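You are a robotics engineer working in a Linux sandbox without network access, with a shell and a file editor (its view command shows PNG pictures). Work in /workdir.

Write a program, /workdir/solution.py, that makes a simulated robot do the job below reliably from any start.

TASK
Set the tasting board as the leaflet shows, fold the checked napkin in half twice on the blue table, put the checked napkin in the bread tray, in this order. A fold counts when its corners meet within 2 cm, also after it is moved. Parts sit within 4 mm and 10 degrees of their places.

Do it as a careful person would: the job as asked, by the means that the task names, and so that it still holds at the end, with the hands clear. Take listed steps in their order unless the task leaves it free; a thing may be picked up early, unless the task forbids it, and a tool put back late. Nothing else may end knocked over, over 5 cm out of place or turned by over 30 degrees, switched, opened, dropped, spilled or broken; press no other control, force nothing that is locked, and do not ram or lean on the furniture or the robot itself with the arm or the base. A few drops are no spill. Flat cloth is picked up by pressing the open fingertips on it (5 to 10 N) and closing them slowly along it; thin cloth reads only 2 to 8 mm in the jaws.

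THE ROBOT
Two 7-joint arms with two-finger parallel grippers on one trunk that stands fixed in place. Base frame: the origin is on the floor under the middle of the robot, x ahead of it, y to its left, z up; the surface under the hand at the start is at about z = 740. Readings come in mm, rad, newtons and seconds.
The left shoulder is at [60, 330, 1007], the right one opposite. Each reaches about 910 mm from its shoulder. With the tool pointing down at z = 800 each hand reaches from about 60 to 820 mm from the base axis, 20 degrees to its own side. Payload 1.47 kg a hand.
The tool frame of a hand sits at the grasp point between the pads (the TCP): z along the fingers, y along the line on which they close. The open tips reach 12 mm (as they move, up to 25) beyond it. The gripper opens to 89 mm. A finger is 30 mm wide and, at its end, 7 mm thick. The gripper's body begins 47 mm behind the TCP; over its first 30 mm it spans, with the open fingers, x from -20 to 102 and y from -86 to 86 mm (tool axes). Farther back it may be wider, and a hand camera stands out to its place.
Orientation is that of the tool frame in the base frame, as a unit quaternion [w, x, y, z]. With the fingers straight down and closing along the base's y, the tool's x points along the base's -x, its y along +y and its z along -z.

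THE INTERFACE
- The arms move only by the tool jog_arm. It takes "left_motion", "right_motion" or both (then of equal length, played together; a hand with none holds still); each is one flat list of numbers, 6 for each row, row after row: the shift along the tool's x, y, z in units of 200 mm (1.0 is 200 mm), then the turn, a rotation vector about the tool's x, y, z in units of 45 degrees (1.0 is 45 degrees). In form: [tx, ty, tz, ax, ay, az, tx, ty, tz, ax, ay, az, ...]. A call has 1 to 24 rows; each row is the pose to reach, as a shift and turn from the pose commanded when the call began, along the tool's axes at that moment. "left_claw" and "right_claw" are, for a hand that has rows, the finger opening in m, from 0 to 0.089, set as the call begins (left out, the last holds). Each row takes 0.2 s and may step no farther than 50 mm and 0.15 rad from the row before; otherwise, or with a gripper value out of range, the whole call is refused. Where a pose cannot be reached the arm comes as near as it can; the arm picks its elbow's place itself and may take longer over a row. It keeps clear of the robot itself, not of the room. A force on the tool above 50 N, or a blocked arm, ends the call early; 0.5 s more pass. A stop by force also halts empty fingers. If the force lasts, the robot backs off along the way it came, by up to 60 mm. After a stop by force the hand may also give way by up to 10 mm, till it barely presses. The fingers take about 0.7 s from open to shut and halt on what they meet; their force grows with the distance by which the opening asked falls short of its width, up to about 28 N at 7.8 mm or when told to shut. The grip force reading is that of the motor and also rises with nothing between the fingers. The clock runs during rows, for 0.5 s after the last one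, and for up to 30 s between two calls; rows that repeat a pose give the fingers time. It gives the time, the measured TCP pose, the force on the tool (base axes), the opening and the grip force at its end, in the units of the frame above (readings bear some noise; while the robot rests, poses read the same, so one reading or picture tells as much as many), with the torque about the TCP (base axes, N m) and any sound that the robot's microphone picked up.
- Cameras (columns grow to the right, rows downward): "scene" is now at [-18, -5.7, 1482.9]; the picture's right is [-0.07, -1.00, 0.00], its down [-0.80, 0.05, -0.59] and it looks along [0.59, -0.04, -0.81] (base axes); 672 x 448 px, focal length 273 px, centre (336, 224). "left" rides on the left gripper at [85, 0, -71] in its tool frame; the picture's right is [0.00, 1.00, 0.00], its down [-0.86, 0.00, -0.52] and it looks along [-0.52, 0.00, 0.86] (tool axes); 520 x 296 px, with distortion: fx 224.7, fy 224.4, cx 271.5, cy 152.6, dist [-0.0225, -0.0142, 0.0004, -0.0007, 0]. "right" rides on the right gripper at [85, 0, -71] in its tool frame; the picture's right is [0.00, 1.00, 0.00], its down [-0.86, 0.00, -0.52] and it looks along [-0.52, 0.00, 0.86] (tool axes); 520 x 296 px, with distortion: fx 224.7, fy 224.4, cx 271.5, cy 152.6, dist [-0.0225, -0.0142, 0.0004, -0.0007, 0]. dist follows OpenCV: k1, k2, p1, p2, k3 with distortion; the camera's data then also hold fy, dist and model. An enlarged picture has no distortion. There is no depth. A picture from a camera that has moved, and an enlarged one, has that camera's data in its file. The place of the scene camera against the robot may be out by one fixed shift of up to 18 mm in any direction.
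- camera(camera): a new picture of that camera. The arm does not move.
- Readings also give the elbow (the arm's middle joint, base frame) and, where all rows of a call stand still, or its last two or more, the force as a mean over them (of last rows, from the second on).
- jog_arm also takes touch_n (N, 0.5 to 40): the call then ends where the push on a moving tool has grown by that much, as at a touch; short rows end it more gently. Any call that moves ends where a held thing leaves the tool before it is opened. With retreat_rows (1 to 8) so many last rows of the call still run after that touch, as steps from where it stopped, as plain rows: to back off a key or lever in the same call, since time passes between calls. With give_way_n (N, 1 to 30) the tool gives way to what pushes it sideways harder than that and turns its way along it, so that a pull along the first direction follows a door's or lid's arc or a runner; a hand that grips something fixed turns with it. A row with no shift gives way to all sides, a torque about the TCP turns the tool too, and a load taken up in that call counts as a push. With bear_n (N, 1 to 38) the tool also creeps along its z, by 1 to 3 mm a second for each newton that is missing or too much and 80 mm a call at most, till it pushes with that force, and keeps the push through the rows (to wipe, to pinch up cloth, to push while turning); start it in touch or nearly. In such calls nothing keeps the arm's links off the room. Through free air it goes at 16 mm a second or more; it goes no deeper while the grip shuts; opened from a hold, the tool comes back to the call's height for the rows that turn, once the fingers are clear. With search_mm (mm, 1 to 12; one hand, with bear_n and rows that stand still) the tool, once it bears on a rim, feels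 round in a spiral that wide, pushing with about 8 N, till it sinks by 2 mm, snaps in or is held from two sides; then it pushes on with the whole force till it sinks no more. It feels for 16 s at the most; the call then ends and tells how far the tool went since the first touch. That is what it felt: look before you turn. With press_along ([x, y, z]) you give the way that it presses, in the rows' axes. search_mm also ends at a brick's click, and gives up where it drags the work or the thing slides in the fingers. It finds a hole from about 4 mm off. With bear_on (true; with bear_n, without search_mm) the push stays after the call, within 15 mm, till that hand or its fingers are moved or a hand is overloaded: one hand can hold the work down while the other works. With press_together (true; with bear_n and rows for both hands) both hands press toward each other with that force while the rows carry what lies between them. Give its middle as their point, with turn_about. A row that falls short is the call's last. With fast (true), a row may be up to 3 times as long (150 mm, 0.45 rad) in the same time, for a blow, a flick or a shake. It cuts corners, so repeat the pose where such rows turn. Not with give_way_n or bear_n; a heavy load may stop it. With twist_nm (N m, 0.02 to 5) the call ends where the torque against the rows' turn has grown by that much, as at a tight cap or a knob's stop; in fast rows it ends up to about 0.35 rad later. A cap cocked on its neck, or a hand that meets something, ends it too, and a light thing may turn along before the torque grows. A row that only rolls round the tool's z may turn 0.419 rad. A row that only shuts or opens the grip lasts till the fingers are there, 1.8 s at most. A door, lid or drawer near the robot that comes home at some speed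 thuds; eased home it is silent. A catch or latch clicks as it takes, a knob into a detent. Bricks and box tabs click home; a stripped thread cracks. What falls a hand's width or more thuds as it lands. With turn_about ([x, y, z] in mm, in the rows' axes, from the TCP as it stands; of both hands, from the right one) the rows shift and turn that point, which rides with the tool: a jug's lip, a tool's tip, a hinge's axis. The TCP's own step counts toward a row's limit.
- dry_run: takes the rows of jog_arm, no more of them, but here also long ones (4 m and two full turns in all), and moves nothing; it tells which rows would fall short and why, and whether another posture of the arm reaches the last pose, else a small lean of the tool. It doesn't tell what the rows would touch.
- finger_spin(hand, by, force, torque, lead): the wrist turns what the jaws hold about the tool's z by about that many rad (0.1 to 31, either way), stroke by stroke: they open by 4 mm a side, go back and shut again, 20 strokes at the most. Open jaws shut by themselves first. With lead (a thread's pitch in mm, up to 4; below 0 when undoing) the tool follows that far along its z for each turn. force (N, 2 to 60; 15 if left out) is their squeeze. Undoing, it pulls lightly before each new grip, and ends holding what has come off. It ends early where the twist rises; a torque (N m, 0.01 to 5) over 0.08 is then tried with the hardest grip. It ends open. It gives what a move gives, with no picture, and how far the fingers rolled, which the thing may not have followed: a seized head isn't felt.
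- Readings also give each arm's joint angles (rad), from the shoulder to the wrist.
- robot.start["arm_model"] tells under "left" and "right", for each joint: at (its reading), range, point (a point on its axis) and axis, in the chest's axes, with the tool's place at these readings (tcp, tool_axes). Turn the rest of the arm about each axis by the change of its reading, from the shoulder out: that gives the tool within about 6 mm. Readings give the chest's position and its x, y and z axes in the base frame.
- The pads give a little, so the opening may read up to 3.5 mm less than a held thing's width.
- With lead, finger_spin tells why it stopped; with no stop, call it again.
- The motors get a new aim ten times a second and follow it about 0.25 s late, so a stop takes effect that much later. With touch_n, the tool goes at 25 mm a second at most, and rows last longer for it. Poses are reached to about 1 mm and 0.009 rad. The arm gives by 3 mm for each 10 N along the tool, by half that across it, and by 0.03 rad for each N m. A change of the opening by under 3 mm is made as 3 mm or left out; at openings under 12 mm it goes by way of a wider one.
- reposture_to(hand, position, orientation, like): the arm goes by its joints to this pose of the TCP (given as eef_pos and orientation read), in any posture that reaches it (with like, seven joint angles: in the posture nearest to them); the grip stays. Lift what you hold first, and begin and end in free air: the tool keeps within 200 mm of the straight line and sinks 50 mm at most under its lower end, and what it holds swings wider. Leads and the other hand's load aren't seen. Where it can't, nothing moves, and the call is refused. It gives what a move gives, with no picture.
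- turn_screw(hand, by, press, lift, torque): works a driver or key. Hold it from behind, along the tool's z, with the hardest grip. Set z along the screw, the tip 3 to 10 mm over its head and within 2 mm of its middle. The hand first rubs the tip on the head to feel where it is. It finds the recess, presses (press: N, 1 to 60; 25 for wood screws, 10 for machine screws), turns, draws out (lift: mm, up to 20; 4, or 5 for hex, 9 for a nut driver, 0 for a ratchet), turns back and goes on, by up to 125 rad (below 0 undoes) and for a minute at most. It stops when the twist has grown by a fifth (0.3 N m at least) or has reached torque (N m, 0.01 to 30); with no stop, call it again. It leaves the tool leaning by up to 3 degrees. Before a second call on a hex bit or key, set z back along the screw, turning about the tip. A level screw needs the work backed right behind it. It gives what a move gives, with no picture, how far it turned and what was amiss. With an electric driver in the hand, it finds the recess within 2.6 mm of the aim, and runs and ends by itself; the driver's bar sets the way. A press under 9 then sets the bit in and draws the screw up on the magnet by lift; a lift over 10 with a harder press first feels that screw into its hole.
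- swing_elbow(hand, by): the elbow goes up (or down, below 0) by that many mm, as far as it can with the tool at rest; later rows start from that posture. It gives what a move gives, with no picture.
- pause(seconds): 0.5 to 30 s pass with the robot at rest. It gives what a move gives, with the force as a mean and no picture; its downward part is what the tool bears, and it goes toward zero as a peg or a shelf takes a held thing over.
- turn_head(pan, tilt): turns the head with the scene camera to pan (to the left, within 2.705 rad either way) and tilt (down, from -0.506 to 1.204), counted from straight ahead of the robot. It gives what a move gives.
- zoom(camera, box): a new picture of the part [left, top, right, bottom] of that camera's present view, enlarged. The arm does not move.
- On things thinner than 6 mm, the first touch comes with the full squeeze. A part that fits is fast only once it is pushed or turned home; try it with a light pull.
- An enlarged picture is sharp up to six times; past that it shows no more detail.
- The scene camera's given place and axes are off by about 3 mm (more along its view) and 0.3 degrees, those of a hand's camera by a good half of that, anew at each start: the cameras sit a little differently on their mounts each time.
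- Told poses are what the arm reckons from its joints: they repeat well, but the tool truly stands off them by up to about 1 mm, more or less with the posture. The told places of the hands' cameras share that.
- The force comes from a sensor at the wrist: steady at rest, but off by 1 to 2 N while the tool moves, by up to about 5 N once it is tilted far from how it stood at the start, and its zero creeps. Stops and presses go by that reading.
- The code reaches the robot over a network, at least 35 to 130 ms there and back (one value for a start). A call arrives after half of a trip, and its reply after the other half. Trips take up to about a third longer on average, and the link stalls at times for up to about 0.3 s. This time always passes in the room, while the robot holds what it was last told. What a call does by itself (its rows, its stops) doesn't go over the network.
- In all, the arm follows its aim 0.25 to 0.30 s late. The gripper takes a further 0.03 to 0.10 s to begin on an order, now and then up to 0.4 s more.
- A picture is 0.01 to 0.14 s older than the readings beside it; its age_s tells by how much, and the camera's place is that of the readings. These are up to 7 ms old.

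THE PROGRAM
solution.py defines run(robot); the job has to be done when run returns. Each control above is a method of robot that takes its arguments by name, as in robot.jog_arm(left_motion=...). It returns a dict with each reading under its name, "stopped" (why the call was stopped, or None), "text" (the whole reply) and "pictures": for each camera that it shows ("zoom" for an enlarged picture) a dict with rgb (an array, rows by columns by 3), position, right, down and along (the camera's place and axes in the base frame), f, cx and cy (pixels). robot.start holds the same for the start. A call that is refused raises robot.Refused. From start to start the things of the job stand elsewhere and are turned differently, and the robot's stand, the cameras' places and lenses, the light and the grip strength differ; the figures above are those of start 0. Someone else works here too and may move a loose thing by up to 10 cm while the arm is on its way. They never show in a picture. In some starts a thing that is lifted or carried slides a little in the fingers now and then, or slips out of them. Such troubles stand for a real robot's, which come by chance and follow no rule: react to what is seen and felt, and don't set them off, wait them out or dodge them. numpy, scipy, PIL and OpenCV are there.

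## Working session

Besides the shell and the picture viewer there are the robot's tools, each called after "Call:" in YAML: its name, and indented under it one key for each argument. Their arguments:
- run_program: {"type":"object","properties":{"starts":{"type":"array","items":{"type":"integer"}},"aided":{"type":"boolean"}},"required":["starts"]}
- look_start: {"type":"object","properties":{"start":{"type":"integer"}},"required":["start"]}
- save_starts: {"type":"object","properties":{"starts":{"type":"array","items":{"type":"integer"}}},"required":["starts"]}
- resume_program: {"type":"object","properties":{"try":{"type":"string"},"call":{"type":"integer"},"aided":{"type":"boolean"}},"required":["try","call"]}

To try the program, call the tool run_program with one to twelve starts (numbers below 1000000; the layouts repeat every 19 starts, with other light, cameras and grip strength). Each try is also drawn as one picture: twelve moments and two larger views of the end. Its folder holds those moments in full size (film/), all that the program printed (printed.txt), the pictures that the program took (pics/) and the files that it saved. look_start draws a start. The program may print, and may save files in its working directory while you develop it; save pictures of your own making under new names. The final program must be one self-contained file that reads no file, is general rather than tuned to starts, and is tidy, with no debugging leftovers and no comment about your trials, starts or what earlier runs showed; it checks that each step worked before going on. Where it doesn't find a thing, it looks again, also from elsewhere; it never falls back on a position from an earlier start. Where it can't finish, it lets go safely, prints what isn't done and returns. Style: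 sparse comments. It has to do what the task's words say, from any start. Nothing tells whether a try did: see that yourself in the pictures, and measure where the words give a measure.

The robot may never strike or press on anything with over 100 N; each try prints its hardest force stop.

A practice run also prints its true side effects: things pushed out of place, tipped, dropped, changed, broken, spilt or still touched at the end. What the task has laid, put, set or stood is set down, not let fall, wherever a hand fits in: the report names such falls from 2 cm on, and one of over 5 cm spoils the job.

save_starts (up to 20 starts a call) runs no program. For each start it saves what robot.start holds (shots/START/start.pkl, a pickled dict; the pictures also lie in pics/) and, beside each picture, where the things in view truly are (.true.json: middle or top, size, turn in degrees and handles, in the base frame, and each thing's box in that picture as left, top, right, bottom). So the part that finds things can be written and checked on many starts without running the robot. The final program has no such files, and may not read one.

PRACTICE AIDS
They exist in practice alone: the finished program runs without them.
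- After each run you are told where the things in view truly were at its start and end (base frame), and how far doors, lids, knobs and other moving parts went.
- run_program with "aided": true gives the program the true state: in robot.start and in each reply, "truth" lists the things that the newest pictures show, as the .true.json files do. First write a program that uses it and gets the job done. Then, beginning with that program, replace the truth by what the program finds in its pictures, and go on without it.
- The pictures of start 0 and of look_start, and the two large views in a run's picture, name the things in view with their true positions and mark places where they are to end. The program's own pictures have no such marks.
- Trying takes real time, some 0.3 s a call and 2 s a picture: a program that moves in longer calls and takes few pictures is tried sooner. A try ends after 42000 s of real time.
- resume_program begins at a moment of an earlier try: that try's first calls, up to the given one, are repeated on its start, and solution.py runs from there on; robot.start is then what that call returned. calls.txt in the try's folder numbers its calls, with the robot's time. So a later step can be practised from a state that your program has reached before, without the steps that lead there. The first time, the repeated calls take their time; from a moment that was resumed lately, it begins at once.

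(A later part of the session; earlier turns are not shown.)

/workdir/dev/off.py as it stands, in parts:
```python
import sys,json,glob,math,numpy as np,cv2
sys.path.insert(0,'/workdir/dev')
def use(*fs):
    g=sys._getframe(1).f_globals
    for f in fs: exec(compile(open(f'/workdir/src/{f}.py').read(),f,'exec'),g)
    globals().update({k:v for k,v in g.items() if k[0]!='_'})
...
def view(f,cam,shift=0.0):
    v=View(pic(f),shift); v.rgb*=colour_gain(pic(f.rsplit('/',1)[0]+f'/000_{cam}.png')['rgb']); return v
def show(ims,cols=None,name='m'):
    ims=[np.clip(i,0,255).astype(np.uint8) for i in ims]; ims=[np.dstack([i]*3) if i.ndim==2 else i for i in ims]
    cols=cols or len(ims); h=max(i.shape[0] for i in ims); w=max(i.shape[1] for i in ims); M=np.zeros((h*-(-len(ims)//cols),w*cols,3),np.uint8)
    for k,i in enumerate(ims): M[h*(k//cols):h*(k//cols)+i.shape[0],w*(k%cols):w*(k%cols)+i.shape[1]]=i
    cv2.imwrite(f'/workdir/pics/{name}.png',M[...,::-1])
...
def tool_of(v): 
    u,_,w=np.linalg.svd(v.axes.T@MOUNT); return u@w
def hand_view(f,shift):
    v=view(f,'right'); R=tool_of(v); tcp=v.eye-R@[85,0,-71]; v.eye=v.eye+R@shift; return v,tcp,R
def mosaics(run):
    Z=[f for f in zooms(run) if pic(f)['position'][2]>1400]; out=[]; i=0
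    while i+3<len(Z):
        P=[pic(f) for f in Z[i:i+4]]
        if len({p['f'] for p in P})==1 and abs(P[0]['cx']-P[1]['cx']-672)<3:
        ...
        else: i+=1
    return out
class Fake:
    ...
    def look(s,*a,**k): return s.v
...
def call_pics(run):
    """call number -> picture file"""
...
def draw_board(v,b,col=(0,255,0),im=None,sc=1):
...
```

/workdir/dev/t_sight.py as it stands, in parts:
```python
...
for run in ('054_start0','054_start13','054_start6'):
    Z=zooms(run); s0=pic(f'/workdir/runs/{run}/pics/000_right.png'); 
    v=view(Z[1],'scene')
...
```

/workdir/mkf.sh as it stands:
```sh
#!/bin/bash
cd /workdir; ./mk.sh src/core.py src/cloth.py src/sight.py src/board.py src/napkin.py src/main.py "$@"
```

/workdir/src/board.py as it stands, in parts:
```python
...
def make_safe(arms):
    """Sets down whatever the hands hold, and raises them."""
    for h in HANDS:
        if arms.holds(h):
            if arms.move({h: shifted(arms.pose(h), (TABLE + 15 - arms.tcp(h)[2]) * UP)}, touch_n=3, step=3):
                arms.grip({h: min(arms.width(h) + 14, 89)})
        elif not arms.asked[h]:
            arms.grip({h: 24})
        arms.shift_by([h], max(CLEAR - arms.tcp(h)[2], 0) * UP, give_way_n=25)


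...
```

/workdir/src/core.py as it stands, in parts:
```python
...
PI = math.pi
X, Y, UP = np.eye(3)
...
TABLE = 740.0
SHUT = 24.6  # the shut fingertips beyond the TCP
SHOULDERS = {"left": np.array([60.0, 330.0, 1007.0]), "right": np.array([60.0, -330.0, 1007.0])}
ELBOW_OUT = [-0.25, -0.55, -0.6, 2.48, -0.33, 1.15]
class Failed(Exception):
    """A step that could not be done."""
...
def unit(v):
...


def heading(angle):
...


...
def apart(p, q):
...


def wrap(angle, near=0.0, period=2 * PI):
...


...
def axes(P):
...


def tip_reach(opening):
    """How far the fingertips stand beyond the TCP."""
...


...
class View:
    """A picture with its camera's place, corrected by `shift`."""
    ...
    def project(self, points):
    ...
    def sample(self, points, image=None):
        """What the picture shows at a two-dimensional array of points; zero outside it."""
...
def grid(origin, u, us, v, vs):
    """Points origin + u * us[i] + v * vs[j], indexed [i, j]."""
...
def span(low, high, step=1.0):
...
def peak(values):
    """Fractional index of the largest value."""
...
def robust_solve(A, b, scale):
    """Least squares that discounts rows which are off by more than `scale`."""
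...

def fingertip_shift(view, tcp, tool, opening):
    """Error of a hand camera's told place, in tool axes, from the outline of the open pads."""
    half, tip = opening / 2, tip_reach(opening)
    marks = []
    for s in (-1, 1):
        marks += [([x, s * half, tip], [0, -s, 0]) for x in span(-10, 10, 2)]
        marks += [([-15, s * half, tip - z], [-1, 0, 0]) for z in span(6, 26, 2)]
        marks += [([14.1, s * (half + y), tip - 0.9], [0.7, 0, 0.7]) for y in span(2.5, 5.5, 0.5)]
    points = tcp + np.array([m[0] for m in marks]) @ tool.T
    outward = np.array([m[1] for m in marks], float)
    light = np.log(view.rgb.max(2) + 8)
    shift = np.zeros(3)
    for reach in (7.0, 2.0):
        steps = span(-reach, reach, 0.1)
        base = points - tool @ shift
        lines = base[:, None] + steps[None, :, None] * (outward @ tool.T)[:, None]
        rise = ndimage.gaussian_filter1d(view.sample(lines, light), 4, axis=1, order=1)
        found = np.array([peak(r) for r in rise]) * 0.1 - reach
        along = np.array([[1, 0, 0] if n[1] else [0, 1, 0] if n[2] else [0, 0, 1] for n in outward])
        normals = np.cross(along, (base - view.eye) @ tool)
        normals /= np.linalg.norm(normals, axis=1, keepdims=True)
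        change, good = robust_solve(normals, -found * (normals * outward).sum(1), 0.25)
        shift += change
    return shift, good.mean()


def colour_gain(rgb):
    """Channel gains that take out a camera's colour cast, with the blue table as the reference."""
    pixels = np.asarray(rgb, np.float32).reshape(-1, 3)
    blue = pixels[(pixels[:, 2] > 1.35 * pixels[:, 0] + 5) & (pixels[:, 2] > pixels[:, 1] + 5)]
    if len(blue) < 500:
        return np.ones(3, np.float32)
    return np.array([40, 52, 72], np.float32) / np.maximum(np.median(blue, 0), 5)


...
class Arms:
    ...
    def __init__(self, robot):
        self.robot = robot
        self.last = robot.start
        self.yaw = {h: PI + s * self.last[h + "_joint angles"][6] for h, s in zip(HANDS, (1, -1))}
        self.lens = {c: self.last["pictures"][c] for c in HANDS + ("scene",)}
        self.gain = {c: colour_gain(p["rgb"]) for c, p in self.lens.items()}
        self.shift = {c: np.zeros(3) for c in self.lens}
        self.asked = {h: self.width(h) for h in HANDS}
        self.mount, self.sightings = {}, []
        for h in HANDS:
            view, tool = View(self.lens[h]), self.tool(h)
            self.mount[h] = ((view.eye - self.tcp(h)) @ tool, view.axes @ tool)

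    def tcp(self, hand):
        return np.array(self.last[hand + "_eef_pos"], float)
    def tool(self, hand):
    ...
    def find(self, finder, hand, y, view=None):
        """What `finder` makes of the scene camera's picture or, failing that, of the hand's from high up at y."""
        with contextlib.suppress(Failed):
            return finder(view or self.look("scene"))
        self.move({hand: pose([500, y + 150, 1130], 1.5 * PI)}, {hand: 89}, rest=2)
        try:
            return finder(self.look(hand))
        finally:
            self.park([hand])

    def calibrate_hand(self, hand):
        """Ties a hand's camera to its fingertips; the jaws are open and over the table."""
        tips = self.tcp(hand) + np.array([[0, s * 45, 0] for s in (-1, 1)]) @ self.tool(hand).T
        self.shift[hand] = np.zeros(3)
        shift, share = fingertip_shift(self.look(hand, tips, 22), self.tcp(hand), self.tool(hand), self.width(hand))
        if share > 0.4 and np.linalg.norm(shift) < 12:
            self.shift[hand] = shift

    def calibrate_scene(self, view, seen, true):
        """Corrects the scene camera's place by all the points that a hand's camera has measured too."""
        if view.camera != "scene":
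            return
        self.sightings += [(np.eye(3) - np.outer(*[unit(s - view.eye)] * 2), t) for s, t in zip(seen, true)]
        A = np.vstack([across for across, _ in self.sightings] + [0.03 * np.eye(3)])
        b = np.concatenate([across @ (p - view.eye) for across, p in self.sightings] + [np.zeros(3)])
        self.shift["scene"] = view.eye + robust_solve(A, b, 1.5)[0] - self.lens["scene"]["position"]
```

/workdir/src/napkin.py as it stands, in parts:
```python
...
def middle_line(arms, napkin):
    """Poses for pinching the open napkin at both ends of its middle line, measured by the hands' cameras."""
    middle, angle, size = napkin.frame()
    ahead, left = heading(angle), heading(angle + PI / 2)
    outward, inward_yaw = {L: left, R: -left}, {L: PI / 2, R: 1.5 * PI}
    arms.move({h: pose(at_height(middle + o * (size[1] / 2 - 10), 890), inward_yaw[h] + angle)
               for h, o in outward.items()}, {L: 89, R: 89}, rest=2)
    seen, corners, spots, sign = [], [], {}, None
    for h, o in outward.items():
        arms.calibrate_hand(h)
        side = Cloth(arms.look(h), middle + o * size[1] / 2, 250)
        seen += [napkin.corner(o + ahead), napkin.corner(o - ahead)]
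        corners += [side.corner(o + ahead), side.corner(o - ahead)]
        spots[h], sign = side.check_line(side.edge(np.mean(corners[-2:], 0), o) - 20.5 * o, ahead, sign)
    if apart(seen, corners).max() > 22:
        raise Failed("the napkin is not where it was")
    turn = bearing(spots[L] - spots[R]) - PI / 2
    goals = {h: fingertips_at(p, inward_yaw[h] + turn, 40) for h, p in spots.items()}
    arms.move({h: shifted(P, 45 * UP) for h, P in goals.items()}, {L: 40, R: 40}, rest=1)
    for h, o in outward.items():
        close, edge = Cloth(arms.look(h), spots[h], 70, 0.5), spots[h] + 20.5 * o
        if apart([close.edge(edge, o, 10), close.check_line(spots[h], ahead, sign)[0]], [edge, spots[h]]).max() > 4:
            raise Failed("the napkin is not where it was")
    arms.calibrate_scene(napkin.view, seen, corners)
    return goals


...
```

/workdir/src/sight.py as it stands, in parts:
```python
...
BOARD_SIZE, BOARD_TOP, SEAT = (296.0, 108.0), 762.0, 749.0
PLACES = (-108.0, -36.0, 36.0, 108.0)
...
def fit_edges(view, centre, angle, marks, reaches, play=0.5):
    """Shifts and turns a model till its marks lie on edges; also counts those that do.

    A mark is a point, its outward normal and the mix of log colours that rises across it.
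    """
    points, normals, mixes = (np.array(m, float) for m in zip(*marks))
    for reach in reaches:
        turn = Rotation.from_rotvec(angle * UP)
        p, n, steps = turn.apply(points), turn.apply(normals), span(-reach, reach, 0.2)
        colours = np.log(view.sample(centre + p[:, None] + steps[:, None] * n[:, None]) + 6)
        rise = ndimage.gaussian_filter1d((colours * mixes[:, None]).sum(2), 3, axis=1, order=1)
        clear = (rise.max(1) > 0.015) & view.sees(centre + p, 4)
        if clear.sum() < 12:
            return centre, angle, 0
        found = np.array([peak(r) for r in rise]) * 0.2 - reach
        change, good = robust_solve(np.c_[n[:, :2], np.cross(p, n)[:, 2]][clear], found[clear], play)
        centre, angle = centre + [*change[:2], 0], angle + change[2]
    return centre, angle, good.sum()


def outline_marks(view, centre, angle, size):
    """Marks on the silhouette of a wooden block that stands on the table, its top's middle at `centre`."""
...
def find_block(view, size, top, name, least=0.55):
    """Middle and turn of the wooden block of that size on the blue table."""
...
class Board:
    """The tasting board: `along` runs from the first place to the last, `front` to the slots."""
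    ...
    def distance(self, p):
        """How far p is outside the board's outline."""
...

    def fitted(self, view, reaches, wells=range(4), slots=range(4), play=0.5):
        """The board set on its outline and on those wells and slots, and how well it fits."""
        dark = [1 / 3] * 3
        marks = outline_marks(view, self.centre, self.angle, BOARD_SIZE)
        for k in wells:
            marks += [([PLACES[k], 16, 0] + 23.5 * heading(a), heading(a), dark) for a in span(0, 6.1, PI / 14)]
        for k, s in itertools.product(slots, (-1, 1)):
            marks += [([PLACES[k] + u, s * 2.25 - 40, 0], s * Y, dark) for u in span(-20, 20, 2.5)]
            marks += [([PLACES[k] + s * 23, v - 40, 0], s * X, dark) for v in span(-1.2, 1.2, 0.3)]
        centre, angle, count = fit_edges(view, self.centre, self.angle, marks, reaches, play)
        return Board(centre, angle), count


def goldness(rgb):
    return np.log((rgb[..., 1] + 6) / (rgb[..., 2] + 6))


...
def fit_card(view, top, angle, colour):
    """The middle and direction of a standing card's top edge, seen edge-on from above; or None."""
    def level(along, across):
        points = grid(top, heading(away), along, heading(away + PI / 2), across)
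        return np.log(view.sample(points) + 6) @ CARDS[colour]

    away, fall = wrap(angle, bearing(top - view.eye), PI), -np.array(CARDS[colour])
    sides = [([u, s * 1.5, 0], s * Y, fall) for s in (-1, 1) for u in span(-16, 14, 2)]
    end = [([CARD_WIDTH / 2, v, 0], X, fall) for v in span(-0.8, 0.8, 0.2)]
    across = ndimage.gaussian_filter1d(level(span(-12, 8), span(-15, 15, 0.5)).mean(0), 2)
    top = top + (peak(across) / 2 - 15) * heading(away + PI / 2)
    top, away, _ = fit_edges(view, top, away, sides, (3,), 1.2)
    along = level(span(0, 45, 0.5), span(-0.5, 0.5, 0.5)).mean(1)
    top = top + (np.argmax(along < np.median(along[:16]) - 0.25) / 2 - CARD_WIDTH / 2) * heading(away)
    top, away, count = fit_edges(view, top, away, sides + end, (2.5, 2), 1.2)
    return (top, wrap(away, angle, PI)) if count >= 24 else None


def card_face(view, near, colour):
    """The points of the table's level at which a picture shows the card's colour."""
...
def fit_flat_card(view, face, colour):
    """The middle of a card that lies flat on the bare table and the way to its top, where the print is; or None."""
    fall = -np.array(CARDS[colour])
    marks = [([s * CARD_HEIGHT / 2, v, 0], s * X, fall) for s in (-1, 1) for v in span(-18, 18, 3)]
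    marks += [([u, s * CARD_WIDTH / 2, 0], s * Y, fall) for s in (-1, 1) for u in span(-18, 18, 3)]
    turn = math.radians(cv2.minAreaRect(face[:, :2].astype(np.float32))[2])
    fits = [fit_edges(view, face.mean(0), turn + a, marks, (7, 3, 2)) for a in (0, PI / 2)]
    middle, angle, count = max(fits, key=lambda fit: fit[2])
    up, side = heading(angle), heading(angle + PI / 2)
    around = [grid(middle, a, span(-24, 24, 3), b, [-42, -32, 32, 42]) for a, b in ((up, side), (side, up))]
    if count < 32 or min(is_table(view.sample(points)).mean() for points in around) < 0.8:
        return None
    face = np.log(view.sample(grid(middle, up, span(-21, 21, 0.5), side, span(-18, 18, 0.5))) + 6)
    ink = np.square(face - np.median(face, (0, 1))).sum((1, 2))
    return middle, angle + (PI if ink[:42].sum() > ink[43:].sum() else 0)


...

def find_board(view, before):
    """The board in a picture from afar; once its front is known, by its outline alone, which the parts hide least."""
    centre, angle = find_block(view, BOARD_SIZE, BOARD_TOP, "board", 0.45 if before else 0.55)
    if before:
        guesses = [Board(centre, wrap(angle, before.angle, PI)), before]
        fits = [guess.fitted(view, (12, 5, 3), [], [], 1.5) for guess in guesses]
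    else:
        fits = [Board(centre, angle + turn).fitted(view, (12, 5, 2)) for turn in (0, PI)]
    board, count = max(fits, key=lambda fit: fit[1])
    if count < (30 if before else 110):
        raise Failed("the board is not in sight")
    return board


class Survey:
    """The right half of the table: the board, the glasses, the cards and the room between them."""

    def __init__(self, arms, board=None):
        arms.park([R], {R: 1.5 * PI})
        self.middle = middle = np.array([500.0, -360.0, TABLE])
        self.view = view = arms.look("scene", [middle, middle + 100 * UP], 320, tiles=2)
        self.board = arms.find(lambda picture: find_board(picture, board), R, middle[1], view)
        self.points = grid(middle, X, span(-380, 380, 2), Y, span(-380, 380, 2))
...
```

View /workdir/pics/m.png

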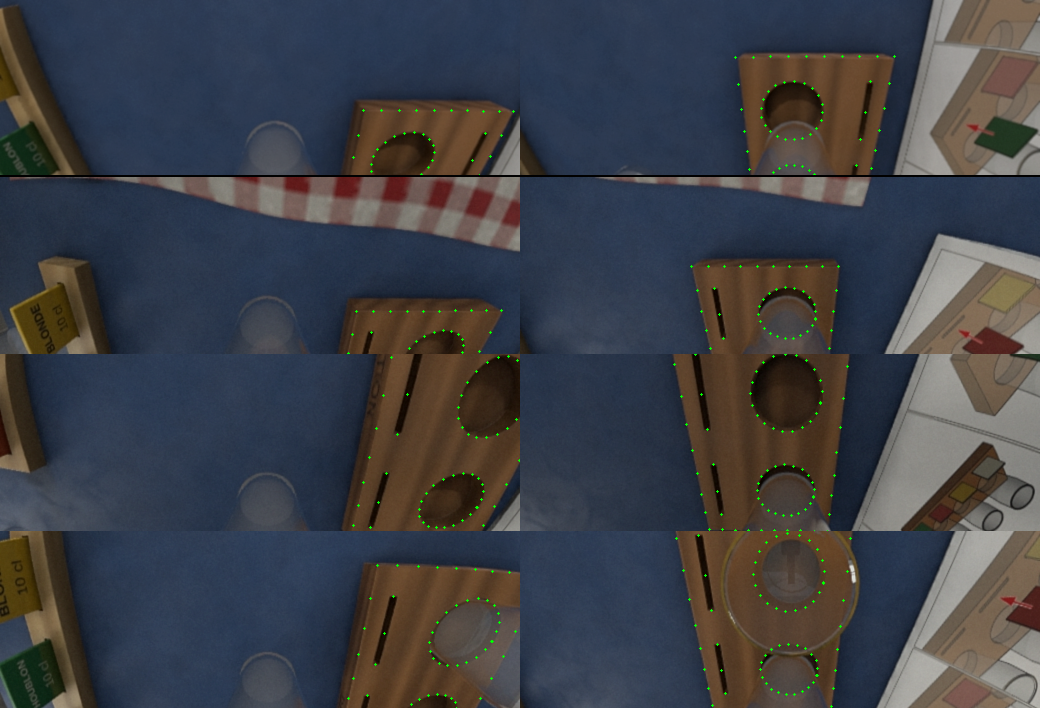

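```bash
cd /workdir && cat > /tmp/t.py <<'E'
import sys; sys.path.insert(0,'/workdir/dev')
from off import *
use('core','cloth','sight','board')
ims=[]
for s in range(125,137):
    run=f'121_start{s}'; C=call_pics(run); o=[]
    fs=[C[1][0],f'/workdir/runs/{run}/pics/000_right.png']+[f for f,w in C.values() if 'calibrate<' in w and f.endswith('right.png')][:1]+[f for f,w in C.values() if 'calibrate_hand<middle' in w][1:2]
    for f in fs:
        v,tcp,T=hand_view(f,np.zeros(3)); sh,share=fingertip_shift(v,tcp,T,88.8); o.append(f"{sh.round(1)} {share:.2f}".ljust(23))
        if s in (128,134) and f in(fs[0],fs[-1]):
            v.eye=v.eye+T@sh; im=np.ascontiguousarray(np.clip(v.rgb*2,0,255).astype(np.uint8)); half,tip=44.4,tip_reach(88.8)
            P=[[x,k*half,tip] for x in span(-10,10,2) for k in(-1,1)]+[[-15,k*half,tip-z] for z in span(6,26,2) for k in(-1,1)]+[[14.1,k*(half+y),tip-.9] for y in(2.5,5.5) for k in(-1,1)]
            for p in v.project(tcp+np.array(P)@T.T): im[int(p[1]),int(p[0])]=(0,255,0)
            ims.append(im)
    print(s,*o)
show(ims,2)
E
python3 /tmp/t.py
```

```text
125 [-1.8 -0.9  3.6] 0.74   [-2.  -0.9  3.6] 0.83   [-1.9 -0.8  3.6] 0.66  
126 [-1.2 -2.2  1.3] 0.47   [-1.4 -2.3  2.3] 0.33   [-3.9 -1.1  4.5] 0.81  
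127 [-0.  -2.3  2.5] 0.69   [-0.1 -2.3  2.8] 0.78   [ 0.  -2.1  2.7] 0.88  
128 [2.4 1.5 0.8] 0.52      [2.6 1.3 0.7] 0.50      [-1.6  3.1  3.9] 0.76   [-1.6  3.   3.5] 0.78  
129 [-2.6 -1.7  3.6] 0.64   [-2.7 -1.7  3.8] 0.71   [-2.7 -1.6  3.8] 0.81   [-2.  -1.6  3.1] 0.78  
130 [-1.5 -0.1  1.4] 0.91   [-1.7 -0.   1.6] 0.86   [-1.7 -0.1  1.5] 0.84   [-1.4 -0.1  1.1] 0.86  
131 [-1.3 -1.1  2.1] 0.62   [-2.2 -1.1  2.2] 0.78   [-2.  -1.   2.1] 0.86   [-1.5 -1.1  1.5] 0.84  
132 [ 0.5 -1.3 -0.6] 0.81   [ 0.3 -1.3 -0.5] 0.84   [ 0.6 -1.3 -0.5] 0.81   [ 0.7 -1.3 -0.9] 0.76  
133 [-1.5 -0.1  1.5] 0.79   [-1.6 -0.   1.6] 0.81   [-1.  -0.   1.8] 0.83   [-0.7 -0.   1.2] 0.76  
134 [ 2.9 -0.2 -0.2] 0.36   [ 2.3 -0.   0. ] 0.33   [-0.3  2.   3.1] 0.64   [-0.1  1.5  2.8] 0.59  
135 [-0.   0.6 -2.3] 0.81   [-0.1  0.6 -2.2] 0.69   [ 0.   0.7 -2.2] 0.62   [ 0.3  0.6 -2.7] 0.79  
136 [ 0.9  0.2 -1.6] 0.79   [ 0.9  0.2 -1.3] 0.83   [ 1.   0.3 -1.4] 0.78   [ 1.3  0.2 -1.8] 0.66  
```

View /workdir/pics/m.png

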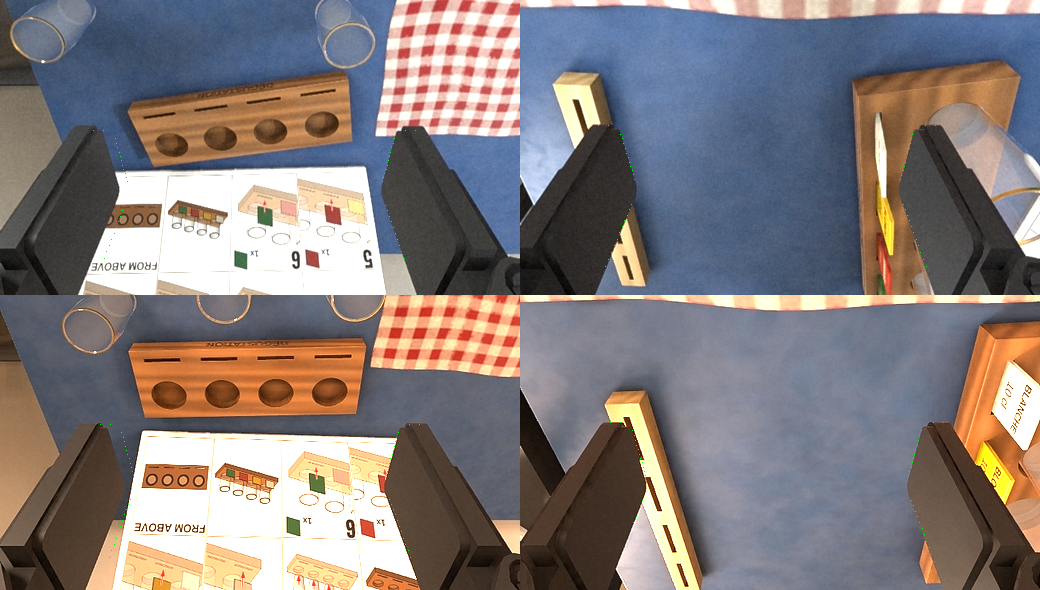

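```bash
cd /workdir; python3 - <<'E'
c=open('src/core.py').read()
i=c.index("    light = np.log(view.rgb.max(2) + 8)"); j=c.index("def colour_gain")
c=c[:i]+'''    along = np.array([X if n[1] else Y if n[2] else UP for n in outward])
    normals = np.cross(along, (points - view.eye) @ tool)
    normals /= np.linalg.norm(normals, axis=1, keepdims=True)
    slant, steps = -(normals * outward).sum(1), span(-14, 14, 0.1)
    lines = points[:, None] + steps[None, :, None] * (outward @ tool.T)[:, None]
    rise = ndimage.gaussian_filter1d(view.sample(lines, np.log(view.rgb.max(2) + 8)), 4, axis=1, order=1)
    shifts = np.array(list(itertools.product(span(-7, 7, 0.5), repeat=3)))
    places = np.clip(np.round(10 * (shifts @ normals.T / slant + 14)), 0, len(steps) - 1).astype(int)
    best = places[np.argmax(np.clip(rise, 0, 0.015)[np.arange(len(marks)), places].sum(1))]
    found = np.array([peak(r * (np.abs(steps - steps[i]) < 1.2)) for r, i in zip(rise, best)]) / 10 - 14
    shift, good = robust_solve(normals, found * slant, 0.25)
    return shift, good.mean()


'''+c[j:]
open('src/core.py','w').write(c)
E
cat > /tmp/t.py <<'E'
import sys; sys.path.insert(0,'/workdir/dev')
from off import *
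use('core','cloth','sight','board')
import os
for d in sorted(glob.glob('/workdir/runs/1[012][1-46]_start*')):
    run=os.path.basename(d)
    if run[:3] not in('103','106','112','114','121'): continue
    C=call_pics(run); o=[]
    fs=[C[1][0],f'/workdir/runs/{run}/pics/000_right.png']+[f for f,w in C.values() if 'calibrate<' in w and f.endswith('right.png')][:1]+[f for f,w in C.values() if 'calibrate_hand<middle' in w][1:2]
    fl=[f'/workdir/runs/{run}/pics/000_left.png']+[f for f,w in C.values() if 'calibrate_hand<middle' in w][0:1]
    t=run
    for F in (fs,fl):
        S=[]
        for f in F:
            v,tcp,T=hand_view(f,np.zeros(3))
            if F is fl: v=view(f,'left')
            sh,share=fingertip_shift(v,tcp,T,88.8); S.append([*sh,share])
        S=np.array(S); t+=f"  {np.median(S,0)[:3].round(1)} dev {np.ptp(S[:,:3],axis=0).max():.1f} min {S[:,3].min():.2f}".ljust(40)
    if run[:3]=='121' or 'dev 1' in t or 'dev 2' in t or 'dev 0' not in t[:50] or 'dev 0' not in t[50:]: print(t)
E
python3 /tmp/t.py
```

```text
103_start101  [-1.8 -0.6  1.3] dev 1.3 min 0.55       [1.4 2.5 0.4] dev 0.5 min 0.67        
103_start103  [-3.9  0.3  4.9] dev 1.0 min 0.64       [ 0.8 -0.2 -0.1] dev 0.2 min 0.72     
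106_start110  [-2.2 -1.2  8.1] dev 5.0 min 0.43       [-3.3  0.4  4.9] dev 0.4 min 0.71     
112_start117  [-0.1 -1.3  1. ] dev 1.0 min 0.67       [-3.1 -1.2  1.9] dev 0.4 min 0.72     
112_start119  [-2.4  1.   1.5] dev 1.8 min 0.62       [-2.8  0.9  5.3] dev 0.4 min 0.67     
114_start119  [-2.4  1.   1.5] dev 3.0 min 0.59       [-2.8  0.9  5.3] dev 0.3 min 0.67     
114_start120  [-1.5 -1.4  2.6] dev 3.9 min 0.66       [-3.9 -0.1  5.6] dev 0.6 min 0.72     
121_start125  [-2.  -0.9  3.7] dev 0.3 min 0.45       [-1.1 -1.5  2.2] dev 0.0 min 0.76     
121_start126  [-2.8 -1.3  4.8] dev 0.9 min 0.48       [-2.3 -0.2  4.9] dev 0.0 min 0.79     
121_start127  [ 0.1 -2.4  2.6] dev 0.4 min 0.64       [-1.2  0.1  4.1] dev 0.0 min 0.81     
121_start128  [-0.8  3.1  4.2] dev 0.5 min 0.67       [ 0.3 -1.   0.6] dev 0.1 min 0.72     
121_start129  [-1.8 -1.7  3.9] dev 1.4 min 0.60       [-1.2  0.1  3.6] dev 0.2 min 0.66     
121_start130  [-1.6 -0.1  1.5] dev 0.6 min 0.84       [ 1.9  0.2 -0.4] dev 0.3 min 0.72     
121_start131  [-1.7 -1.1  2.1] dev 0.8 min 0.66       [ 0.1 -1.   1.3] dev 0.3 min 0.67     
121_start132  [ 0.6 -1.3 -0.6] dev 0.5 min 0.69       [-1.3  0.1  6.1] dev 0.2 min 0.71     
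121_start133  [-1.4 -0.   1.6] dev 0.9 min 0.64       [-1.5  1.   1.5] dev 0.1 min 0.67     
121_start134  [-0.1  1.6  3.3] dev 1.0 min 0.47       [-2.3  1.1  1.8] dev 0.9 min 0.41     
121_start135  [-0.   0.6 -2.2] dev 0.5 min 0.60       [-2.4  1.1  1.6] dev 0.1 min 0.66     
121_start136  [ 0.9  0.2 -1.5] dev 0.5 min 0.62       [-2.   1.2 -0.3] dev 0.1 min 0.59     
```

```bash
cd /workdir && sed -i 's/itertools.product(span(-7, 7, 0.5), repeat=3)/itertools.product(span(-8, 8, 0.5), span(-6, 6, 0.5), span(-11, 11, 0.5))/' src/core.py && cat > /tmp/t2.py <<'E'
import sys; sys.path.insert(0,'/workdir/dev')
from off import *
use('core','cloth','sight','board')
ims=[]
for run in ('106_start110','114_start119','114_start120'):
    C=call_pics(run); o=[]
    fs=[C[1][0],f'/workdir/runs/{run}/pics/000_right.png']+[f for f,w in C.values() if 'calibrate<' in w and f.endswith('right.png')][:1]+[f for f,w in C.values() if 'calibrate_hand<middle' in w][1:2]
    for f in fs:
        v,tcp,T=hand_view(f,np.zeros(3)); sh,share=fingertip_shift(v,tcp,T,88.8); o.append(f"{sh.round(1)} {share:.2f}".ljust(23))
        if f in(fs[0],fs[-1]):
            v.eye=v.eye+T@sh; im=np.ascontiguousarray(np.clip(v.rgb*2,0,255).astype(np.uint8)); half,tip=44.4,tip_reach(88.8)
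            P=[[x,k*half,tip] for x in span(-10,10,2) for k in(-1,1)]+[[-15,k*half,tip-z] for z in span(6,26,2) for k in(-1,1)]+[[14.1,k*(half+y),tip-.9] for y in(2.5,5.5) for k in(-1,1)]
            for p in v.project(tcp+np.array(P)@T.T): cv2.circle(im,(int(p[0]),int(p[1])),1,(0,255,0),-1)
            ims.append(im[90:])
    print(run,*o)
show(ims,2)
E
python3 /tmp/t2.py
```

```text
106_start110 [-2.9 -0.9  8.9] 0.57   [-2.  -1.5  7.9] 0.59   [-2.7 -0.9  8.7] 0.64   [-2.4 -1.   8.4] 0.71  
114_start119 [-2.6  0.8  1.8] 0.74   [-2.8  0.8  2. ] 0.74   [-2.2  1.1  1.2] 0.59   [-0.3  2.1 -1. ] 0.60  
114_start120 [-1.3 -1.4  2.8] 0.79   [-1.6 -1.4  2.9] 0.66   [-1.5 -1.2 -1. ] 0.71   [-1.6 -1.4  2.4] 0.69  
```

View /workdir/pics/m.png

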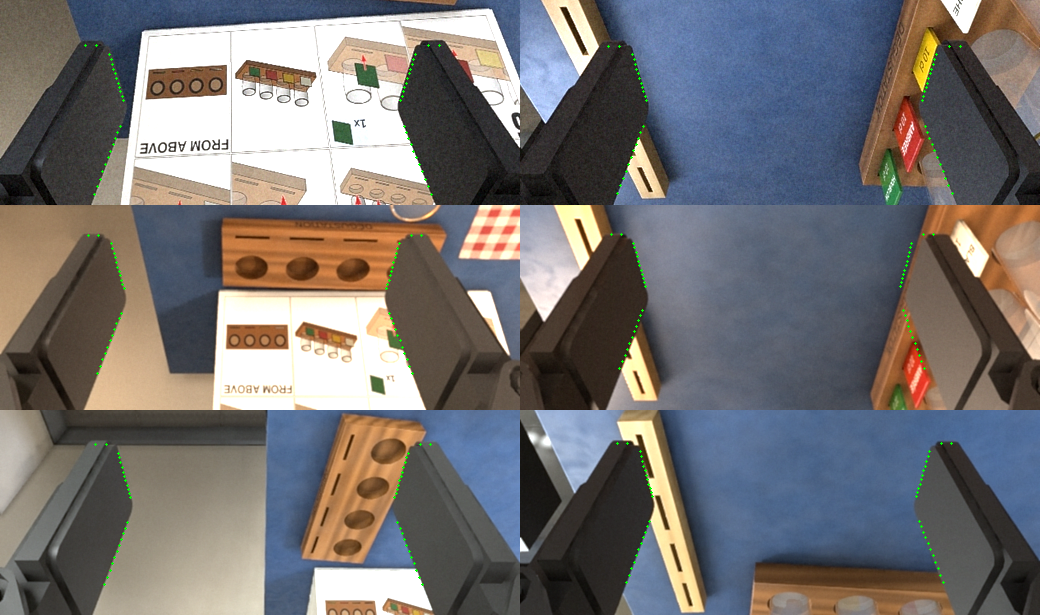

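```bash
cd /workdir && python3 - <<'E'
c=open('src/core.py').read()
i=c.index("def fingertip_shift"); j=c.index("def colour_gain")
c=c[:i]+'''def fingertip_shift(view, pictures):
    """Error of a hand camera's told place, from the outline of the open pads; all in tool axes."""
    half, tip = OPEN / 2, tip_reach(OPEN)
    marks = []
    for s in (-1, 1):
        marks += [([x, s * half, tip], -s * Y, X) for x in span(-10, 10, 2)]
        marks += [([-15, s * half, tip - z], -X, UP) for z in span(6, 26, 2)]
        marks += [([14.1, s * (half + y), tip - 0.9], unit(X + UP), Y) for y in span(2.5, 5.5, 0.5)]
    points, outward, along = (np.array(m) for m in zip(*marks))
    normals = np.array([unit(n) for n in np.cross(along, points - view.eye)])
    slant, steps = -(normals * outward).sum(1), span(-14, 14, 0.1)
    colours = np.log([view.sample(points[:, None] + steps[:, None] * outward[:, None], rgb) + 8 for rgb in pictures])
    edge = np.sqrt(np.linalg.norm(ndimage.gaussian_filter1d(colours, 4, axis=2, order=1), axis=3)).mean(0)
    shifts = np.array(list(itertools.product(span(-8, 8, 0.5), span(-6, 6, 0.5), span(-11, 11, 0.5))))
    places = np.clip(np.round(10 * (shifts @ normals.T / slant + 14)), 0, len(steps) - 1).astype(int)
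    best = places[np.argmax(np.minimum(edge, 0.2)[np.arange(len(marks)), places].sum(1))]
    found = np.array([peak(e * (np.abs(steps - steps[i]) < 1.2)) for e, i in zip(edge, best)]) / 10 - 14
    shift, good = robust_solve(normals, found * slant, 0.25)
    return shift, good.mean()


'''+c[j:]
c=c.replace("SHUT = 24.6  # the shut fingertips beyond the TCP\n","OPEN = 89.0  # the widest opening\nSHUT = 24.6  # how far the shut fingertips stand beyond the TCP\n")
i=c.index("    def calibrate_hand"); j=c.index("    def calibrate_scene")
c=c[:i]+'''    def calibrate_hand(self, hand):
        """Ties a hand's camera to its fingertips, by this and all earlier pictures of the wide open jaws."""
        self.open_jaws[hand].append(self.look(hand).rgb)
        view = View(self.lens[hand])
        view.eye, view.axes = self.mount[hand]
        shift, share = fingertip_shift(view, self.open_jaws[hand])
        if share > 0.4:
            self.shift[hand] = shift

'''+c[j:]
c=c.replace('''        self.mount, self.sightings = {}, []
''','''        self.mount, self.open_jaws, self.sightings = {}, {}, []
''').replace('''            self.mount[h] = ((view.eye - self.tcp(h)) @ tool, view.axes @ tool)
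''','''            self.mount[h] = ((view.eye - self.tcp(h)) @ tool, view.axes @ tool)
            self.open_jaws[h] = [view.rgb]
''')
open('src/core.py','w').write(c)
E
sed -i 's/{hand: 89}/{hand: OPEN}/; s/{R: 89}/{R: OPEN}/; s/{L: 89, R: 89}/{L: OPEN, R: OPEN}/; s/+ 14, 89)/+ 14, OPEN)/' src/*.py
cat >> dev/off.py <<'E'
def cal(run,hand='right',n=9):
    C=call_pics(run); f0=f'/workdir/runs/{run}/pics/000_{hand}.png'; v=view(f0,hand); T=tool_of(v); v.eye=np.array([85.,0,-71]); v.axes=v.axes@T
    fs=[f0]+[f for f,w in C.values() if ('calibrate' in w or 'middle_line' in w) and f.endswith(hand+'.png')][:2 if hand=='right' else 1]
    return fingertip_shift(v,[view(f,hand).rgb for f in fs[:n]])
E
cat > /tmp/t.py <<'E'
import sys; sys.path.insert(0,'/workdir/dev')
from off import *
use('core','cloth','sight','board')
import os,time
for d in sorted(glob.glob('/workdir/runs/1[012][1-46]_start*')):
    run=os.path.basename(d)
    if run[:3] not in('103','106','112','114','121'): continue
    t=time.time(); S=np.array([[*a,b] for a,b in [cal(run,'right',n) for n in (1,2,3)]]); l=cal(run,'left')
    if run[-3:] in('125','126','128','134','110','119','120') or np.ptp(S[:,:3],axis=0).max()>.8 or S[1,3]<.6 or l[1]<.6: print(run,S[1,:3].round(1),np.ptp(S[:,:3],axis=0).round(1),S[:,3].round(2),l[0].round(1),l[1].round(2))
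print(time.time()-t)
E
python3 /tmp/t.py
```

```text
106_start110 [-2.7 -1.   8.5] [0.  0.1 0.1] [0.6  0.74 0.66] [-3.3  0.4  4.8] 0.78
112_start119 [-2.6  0.9  1.6] [0.2 0.1 0.1] [0.76 0.71 0.78] [-2.9  0.9  5.1] 0.66
114_start119 [-2.5  0.9  1.6] [0.2 0.1 0.1] [0.76 0.69 0.78] [-2.9  0.9  5.1] 0.67
114_start120 [-1.6 -1.3  2.3] [0.1 0.1 0.2] [0.66 0.72 0.66] [-4.  -0.1  5.5] 0.72
121_start125 [-1.8 -0.8  3.4] [0.1 0.  0.2] [0.74 0.62 0.72] [-0.8 -1.6  2. ] 0.71
121_start126 [-3.5 -1.2  4.6] [0.3 0.1 0.1] [0.59 0.62 0.62] [-2.2 -0.2  4.7] 0.78
121_start128 [-0.7  3.2  4. ] [0.1 0.  0.1] [0.69 0.72 0.74] [ 0.4 -1.   0.5] 0.78
121_start134 [-0.5  1.8  3.7] [0.1 0.  0.1] [0.6  0.59 0.72] [-2.2  1.1  1.8] 0.72
0.443631649017334
```

```bash
cd /workdir && python3 - <<'E'
s=open('src/sight.py').read()
s=s.replace('''    """Shifts and turns a model till its marks lie on edges; also counts those that do.
''','''    """Shifts and turns a model till its marks lie on edges; also returns the normals of those that do.
''').replace("            return centre, angle, 0\n","            return centre, angle, n[:0]\n").replace("    return centre, angle, good.sum()\n","    return centre, angle, n[clear][good]\n")
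i=s.index("    def fitted("); j=s.index("def goldness")
s=s[:i]+'''    def fitted(self, view, wells=range(4), slots=range(4), radius=0, play=0.5):
        """The board set on its outline and on those wells and slots, from guesses within `radius`.

        Also returns its support: the geometric mean of the numbers of marks that fix it along and across.
        """
        dark = [1 / 3] * 3
        marks = outline_marks(view, self.centre, self.angle, BOARD_SIZE)
        for k in wells:
            marks += [([PLACES[k], 16, 0] + 23.5 * heading(a), heading(a), dark) for a in span(0, 6.1, PI / 14)]
        for k, s in itertools.product(slots, (-1, 1)):
            marks += [([PLACES[k] + u, s * 2.25 - 40, 0], s * Y, dark) for u in span(-20, 20, 2.5)]
            marks += [([PLACES[k] + s * 23, v - 40, 0], s * X, dark) for v in span(-1.2, 1.2, 0.3)]
        steps, fits = span(-radius, radius, 10), []
        for guess in grid(self.centre, self.along, steps, self.front, steps).reshape(-1, 3):
            centre, angle, normals = fit_edges(view, guess, self.angle, marks, (9, 4, 2 + play), play)
            fits.append((Board(centre, angle), abs(np.linalg.det((normals.T @ normals)[:2, :2])) ** 0.5))
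        return max(fits, key=lambda fit: fit[1])


'''+s[j:]
s=s.replace("top, away, count = fit_edges(","top, away, on_edges = fit_edges(").replace("if count >= 24 else None\n\n\ndef card_face","if len(on_edges) >= 24 else None\n\n\ndef card_face")
s=s.replace("middle, angle, count = max(fits, key=lambda fit: fit[2])","middle, angle, on_edges = max(fits, key=lambda fit: len(fit[2]))").replace("    if count < 32 or min(is_table","    if len(on_edges) < 32 or min(is_table")
i=s.index("def find_board"); j=s.index("class Survey")
s=s[:i]+'''def find_board(view, before):
    """The board in a picture from afar; once its front is known, by its outline alone, which the parts hide least."""
    centre, angle = find_block(view, BOARD_SIZE, BOARD_TOP, "board", 0.45 if before else 0.55)
    if before:
        guesses = [Board(centre, wrap(angle, before.angle, PI)), before]
        fits = [guess.fitted(view, [], [], 10, 1.5) for guess in guesses]
    else:
        fits = [Board(centre, angle + turn).fitted(view, radius=10) for turn in (0, PI)]
    board, support = max(fits, key=lambda fit: fit[1])
    board.support = support
    if support < (0 if before else 0):
        raise Failed("the board is not in sight")
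    return board


'''+s[j:]
open('src/sight.py','w').write(s)
E
cat > dev/t_board.py <<'E'
import sys; sys.path.insert(0,'/workdir/dev')
from off import *
use('core','cloth','sight','board')
import os,time
from multiprocessing import Pool
def crop(v,tcp,T): v.rgb=v.rgb[:int(v.project(tcp+T@[15,0,25])[1])]; return v
def one(run):
    C=call_pics(run); M=mosaics(run)[:12]; sh=cal(run)[0]
    b0=b=find_board(M[0],None); E=[]
    for m in M[1:]:
        b=find_board(m,Board(b.centre+[11,-16,0],b.angle) if m is M[1] else b); E.append((apart(b.centre,b0.centre),b.support))
    f=[f for f,w in C.values() if 'calibrate<' in w and f.endswith('right.png')][0]
    t=time.time(); c,n=b0.fitted(hand_view(f,sh)[0],radius=40); t=time.time()-t; G=[];K=[]
    for k,(f,w) in C.items():
        if f.endswith('right.png') and (w.startswith('look<place_glass') and 'grip<' not in open(f'/workdir/runs/{run}/log.txt').read().split('\n')[k-2] or w.startswith('look<insert')):
            v,tcp,T=hand_view(f,sh)
            if c.distance(tcp)>10: continue
            r,m=Board(c.centre+[3,12,0],c.angle).fitted(crop(v,tcp,T),*(([],range(4)) if 'insert' in w else ()),radius=20)
            (K if 'insert' in w else G).append((apart(r.centre,c.centre),m))
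    F=lambda E: f"err {max(e[0] for e in E):4.1f} sup {min(e[1] for e in E):3.0f}" if E else '-'
    return f"{run} first {b0.support:.0f} | {F(E)} | close {n:.0f} {t:.1f}s | glass {F(G)} | card {F(K)}"
runs=[os.path.basename(d) for d in sorted(glob.glob('/workdir/runs/114_*')+glob.glob('/workdir/runs/121_*'))]
with Pool(4) as p: print('\n'.join(p.map(one,runs)))
E
time python3 dev/t_board.py
```

```text
114_start112 first 150 | err  0.7 sup  34 | close 83 2.8s | glass err  1.9 sup  32 | card err  3.3 sup  18
114_start114 first 183 | err  1.9 sup  31 | close 81 2.5s | glass err  2.3 sup  32 | card err  3.8 sup  20
114_start119 first 97 | err 22.7 sup   5 | close 67 2.8s | glass err  2.2 sup  36 | card err 11.0 sup  17
114_start120 first 79 | err 14.6 sup  18 | close 90 2.4s | glass err  2.9 sup  26 | card err  1.7 sup  17
114_start121 first 110 | err  2.4 sup  25 | close 64 2.7s | glass err  2.4 sup  30 | card err  1.4 sup  20
114_start122 first 103 | err  6.4 sup  16 | close 87 2.9s | glass err  2.4 sup  33 | card err  1.6 sup  18
114_start123 first 126 | err  0.8 sup  22 | close 69 2.7s | glass err  1.0 sup  33 | card err  2.9 sup  28
114_start124 first 109 | err  2.0 sup  15 | close 55 2.4s | glass err  2.1 sup  31 | card err  1.6 sup  23
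121_start125 first 93 | err  3.0 sup  25 | close 70 3.0s | glass - | card -
121_start126 first 92 | err  2.6 sup  27 | close 80 2.7s | glass err  4.4 sup  32 | card -
121_start127 first 85 | err  1.6 sup  34 | close 71 2.8s | glass err  1.7 sup  33 | card -
121_start128 first 81 | err 10.3 sup  21 | close 87 2.8s | glass err  8.8 sup  31 | card err  6.1 sup  18
121_start129 first 128 | err 17.9 sup  24 | close 95 2.6s | glass err  2.7 sup  25 | card err 45.1 sup  12
121_start130 first 165 | err  1.4 sup  34 | close 94 2.9s | glass err  2.0 sup  32 | card err  1.7 sup  24
121_start131 first 174 | err  0.4 sup  34 | close 101 2.9s | glass err  1.4 sup  22 | card err  4.2 sup  17
121_start132 first 59 | err  5.7 sup  22 | close 75 2.7s | glass err  1.9 sup  32 | card err  3.2 sup  15
121_start133 first 116 | err  1.8 sup  19 | close 72 2.6s | glass err  2.5 sup  36 | card err  1.7 sup  23
121_start134 first 105 | err 29.3 sup  11 | close 67 1.3s | glass err  1.3 sup  36 | card err  1.8 sup  22
121_start135 first 144 | err  2.6 sup  28 | close 103 1.3s | glass err  1.4 sup  26 | card err  2.3 sup  19
121_start136 first 78 | err 21.3 sup  15 | close 90 1.3s | glass err  1.0 sup  32 | card err  2.6 sup  19
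real	2m3.695s
user	3m53.960s
sys	0m3.413s
```

```bash
cd /workdir && nproc; cat > /tmp/t.py <<'E'
import sys; sys.path.insert(0,'/workdir/dev')
from off import *
use('core','cloth','sight','board')
ims=[]
for run in ('114_start119','114_start120','121_start129','121_start134','121_start136','121_start132'):
    M=mosaics(run)[:12]; b0=find_board(M[0],None); o=[]; worst=(0,None)
    for m in M[1:]:
        a,n=b0.fitted(m,[],[],10,1.5); c,k=b0.fitted(m,radius=10,play=1.0); o.append(f"{apart(a.centre,b0.centre):.0f}/{n:.0f}:{apart(c.centre,b0.centre):.0f}/{k:.0f}")
        if apart(a.centre,b0.centre)>worst[0]: worst=(apart(a.centre,b0.centre),m,a)
    print(run,*o)
    _,m,a=worst; im=draw_board(m,b0); draw_board(m,a,(255,0,255),im); c=m.project(b0.centre).astype(int); ims.append(im[max(c[1]-130,0):c[1]+110,c[0]-260:c[0]+260])
show(ims,2)
E
python3 /tmp/t.py
```

```text
2
114_start119 14/4:0/138 14/3:0/132 14/2:0/122 6/11:0/122 0/13:0/114 1/5:0/118 0/9:0/110 1/8:0/108 1/9:0/100 1/8:0/92
114_start120 3/30:0/113 1/30:0/134 3/30:0/102 3/29:1/98 2/28:0/99 2/27:0/89 2/24:2/86 2/25:1/65
121_start129 0/30:0/178 0/29:0/164 1/27:0/155 0/27:0/152 1/25:0/137 18/24:0/131 18/24:0/116 0/24:0/102 0/24:0/104
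121_start134 1/14:0/166 1/21:0/156 0/0:1/152 2/15:2/140 7/15:2/131 2/13:2/129 7/12:2/127 7/13:2/131 2/16:2/129 8/15:1/116 1/25:0/107
121_start136 2/30:0/136 2/30:0/119 2/29:0/113 2/27:0/106 2/27:1/89 2/27:1/87 2/26:1/79 2/23:1/74
121_start132 4/22:1/98 4/20:1/92 2/22:1/94 6/22:1/89 2/22:2/81 6/22:3/79 6/22:3/77 6/22:1/80
```

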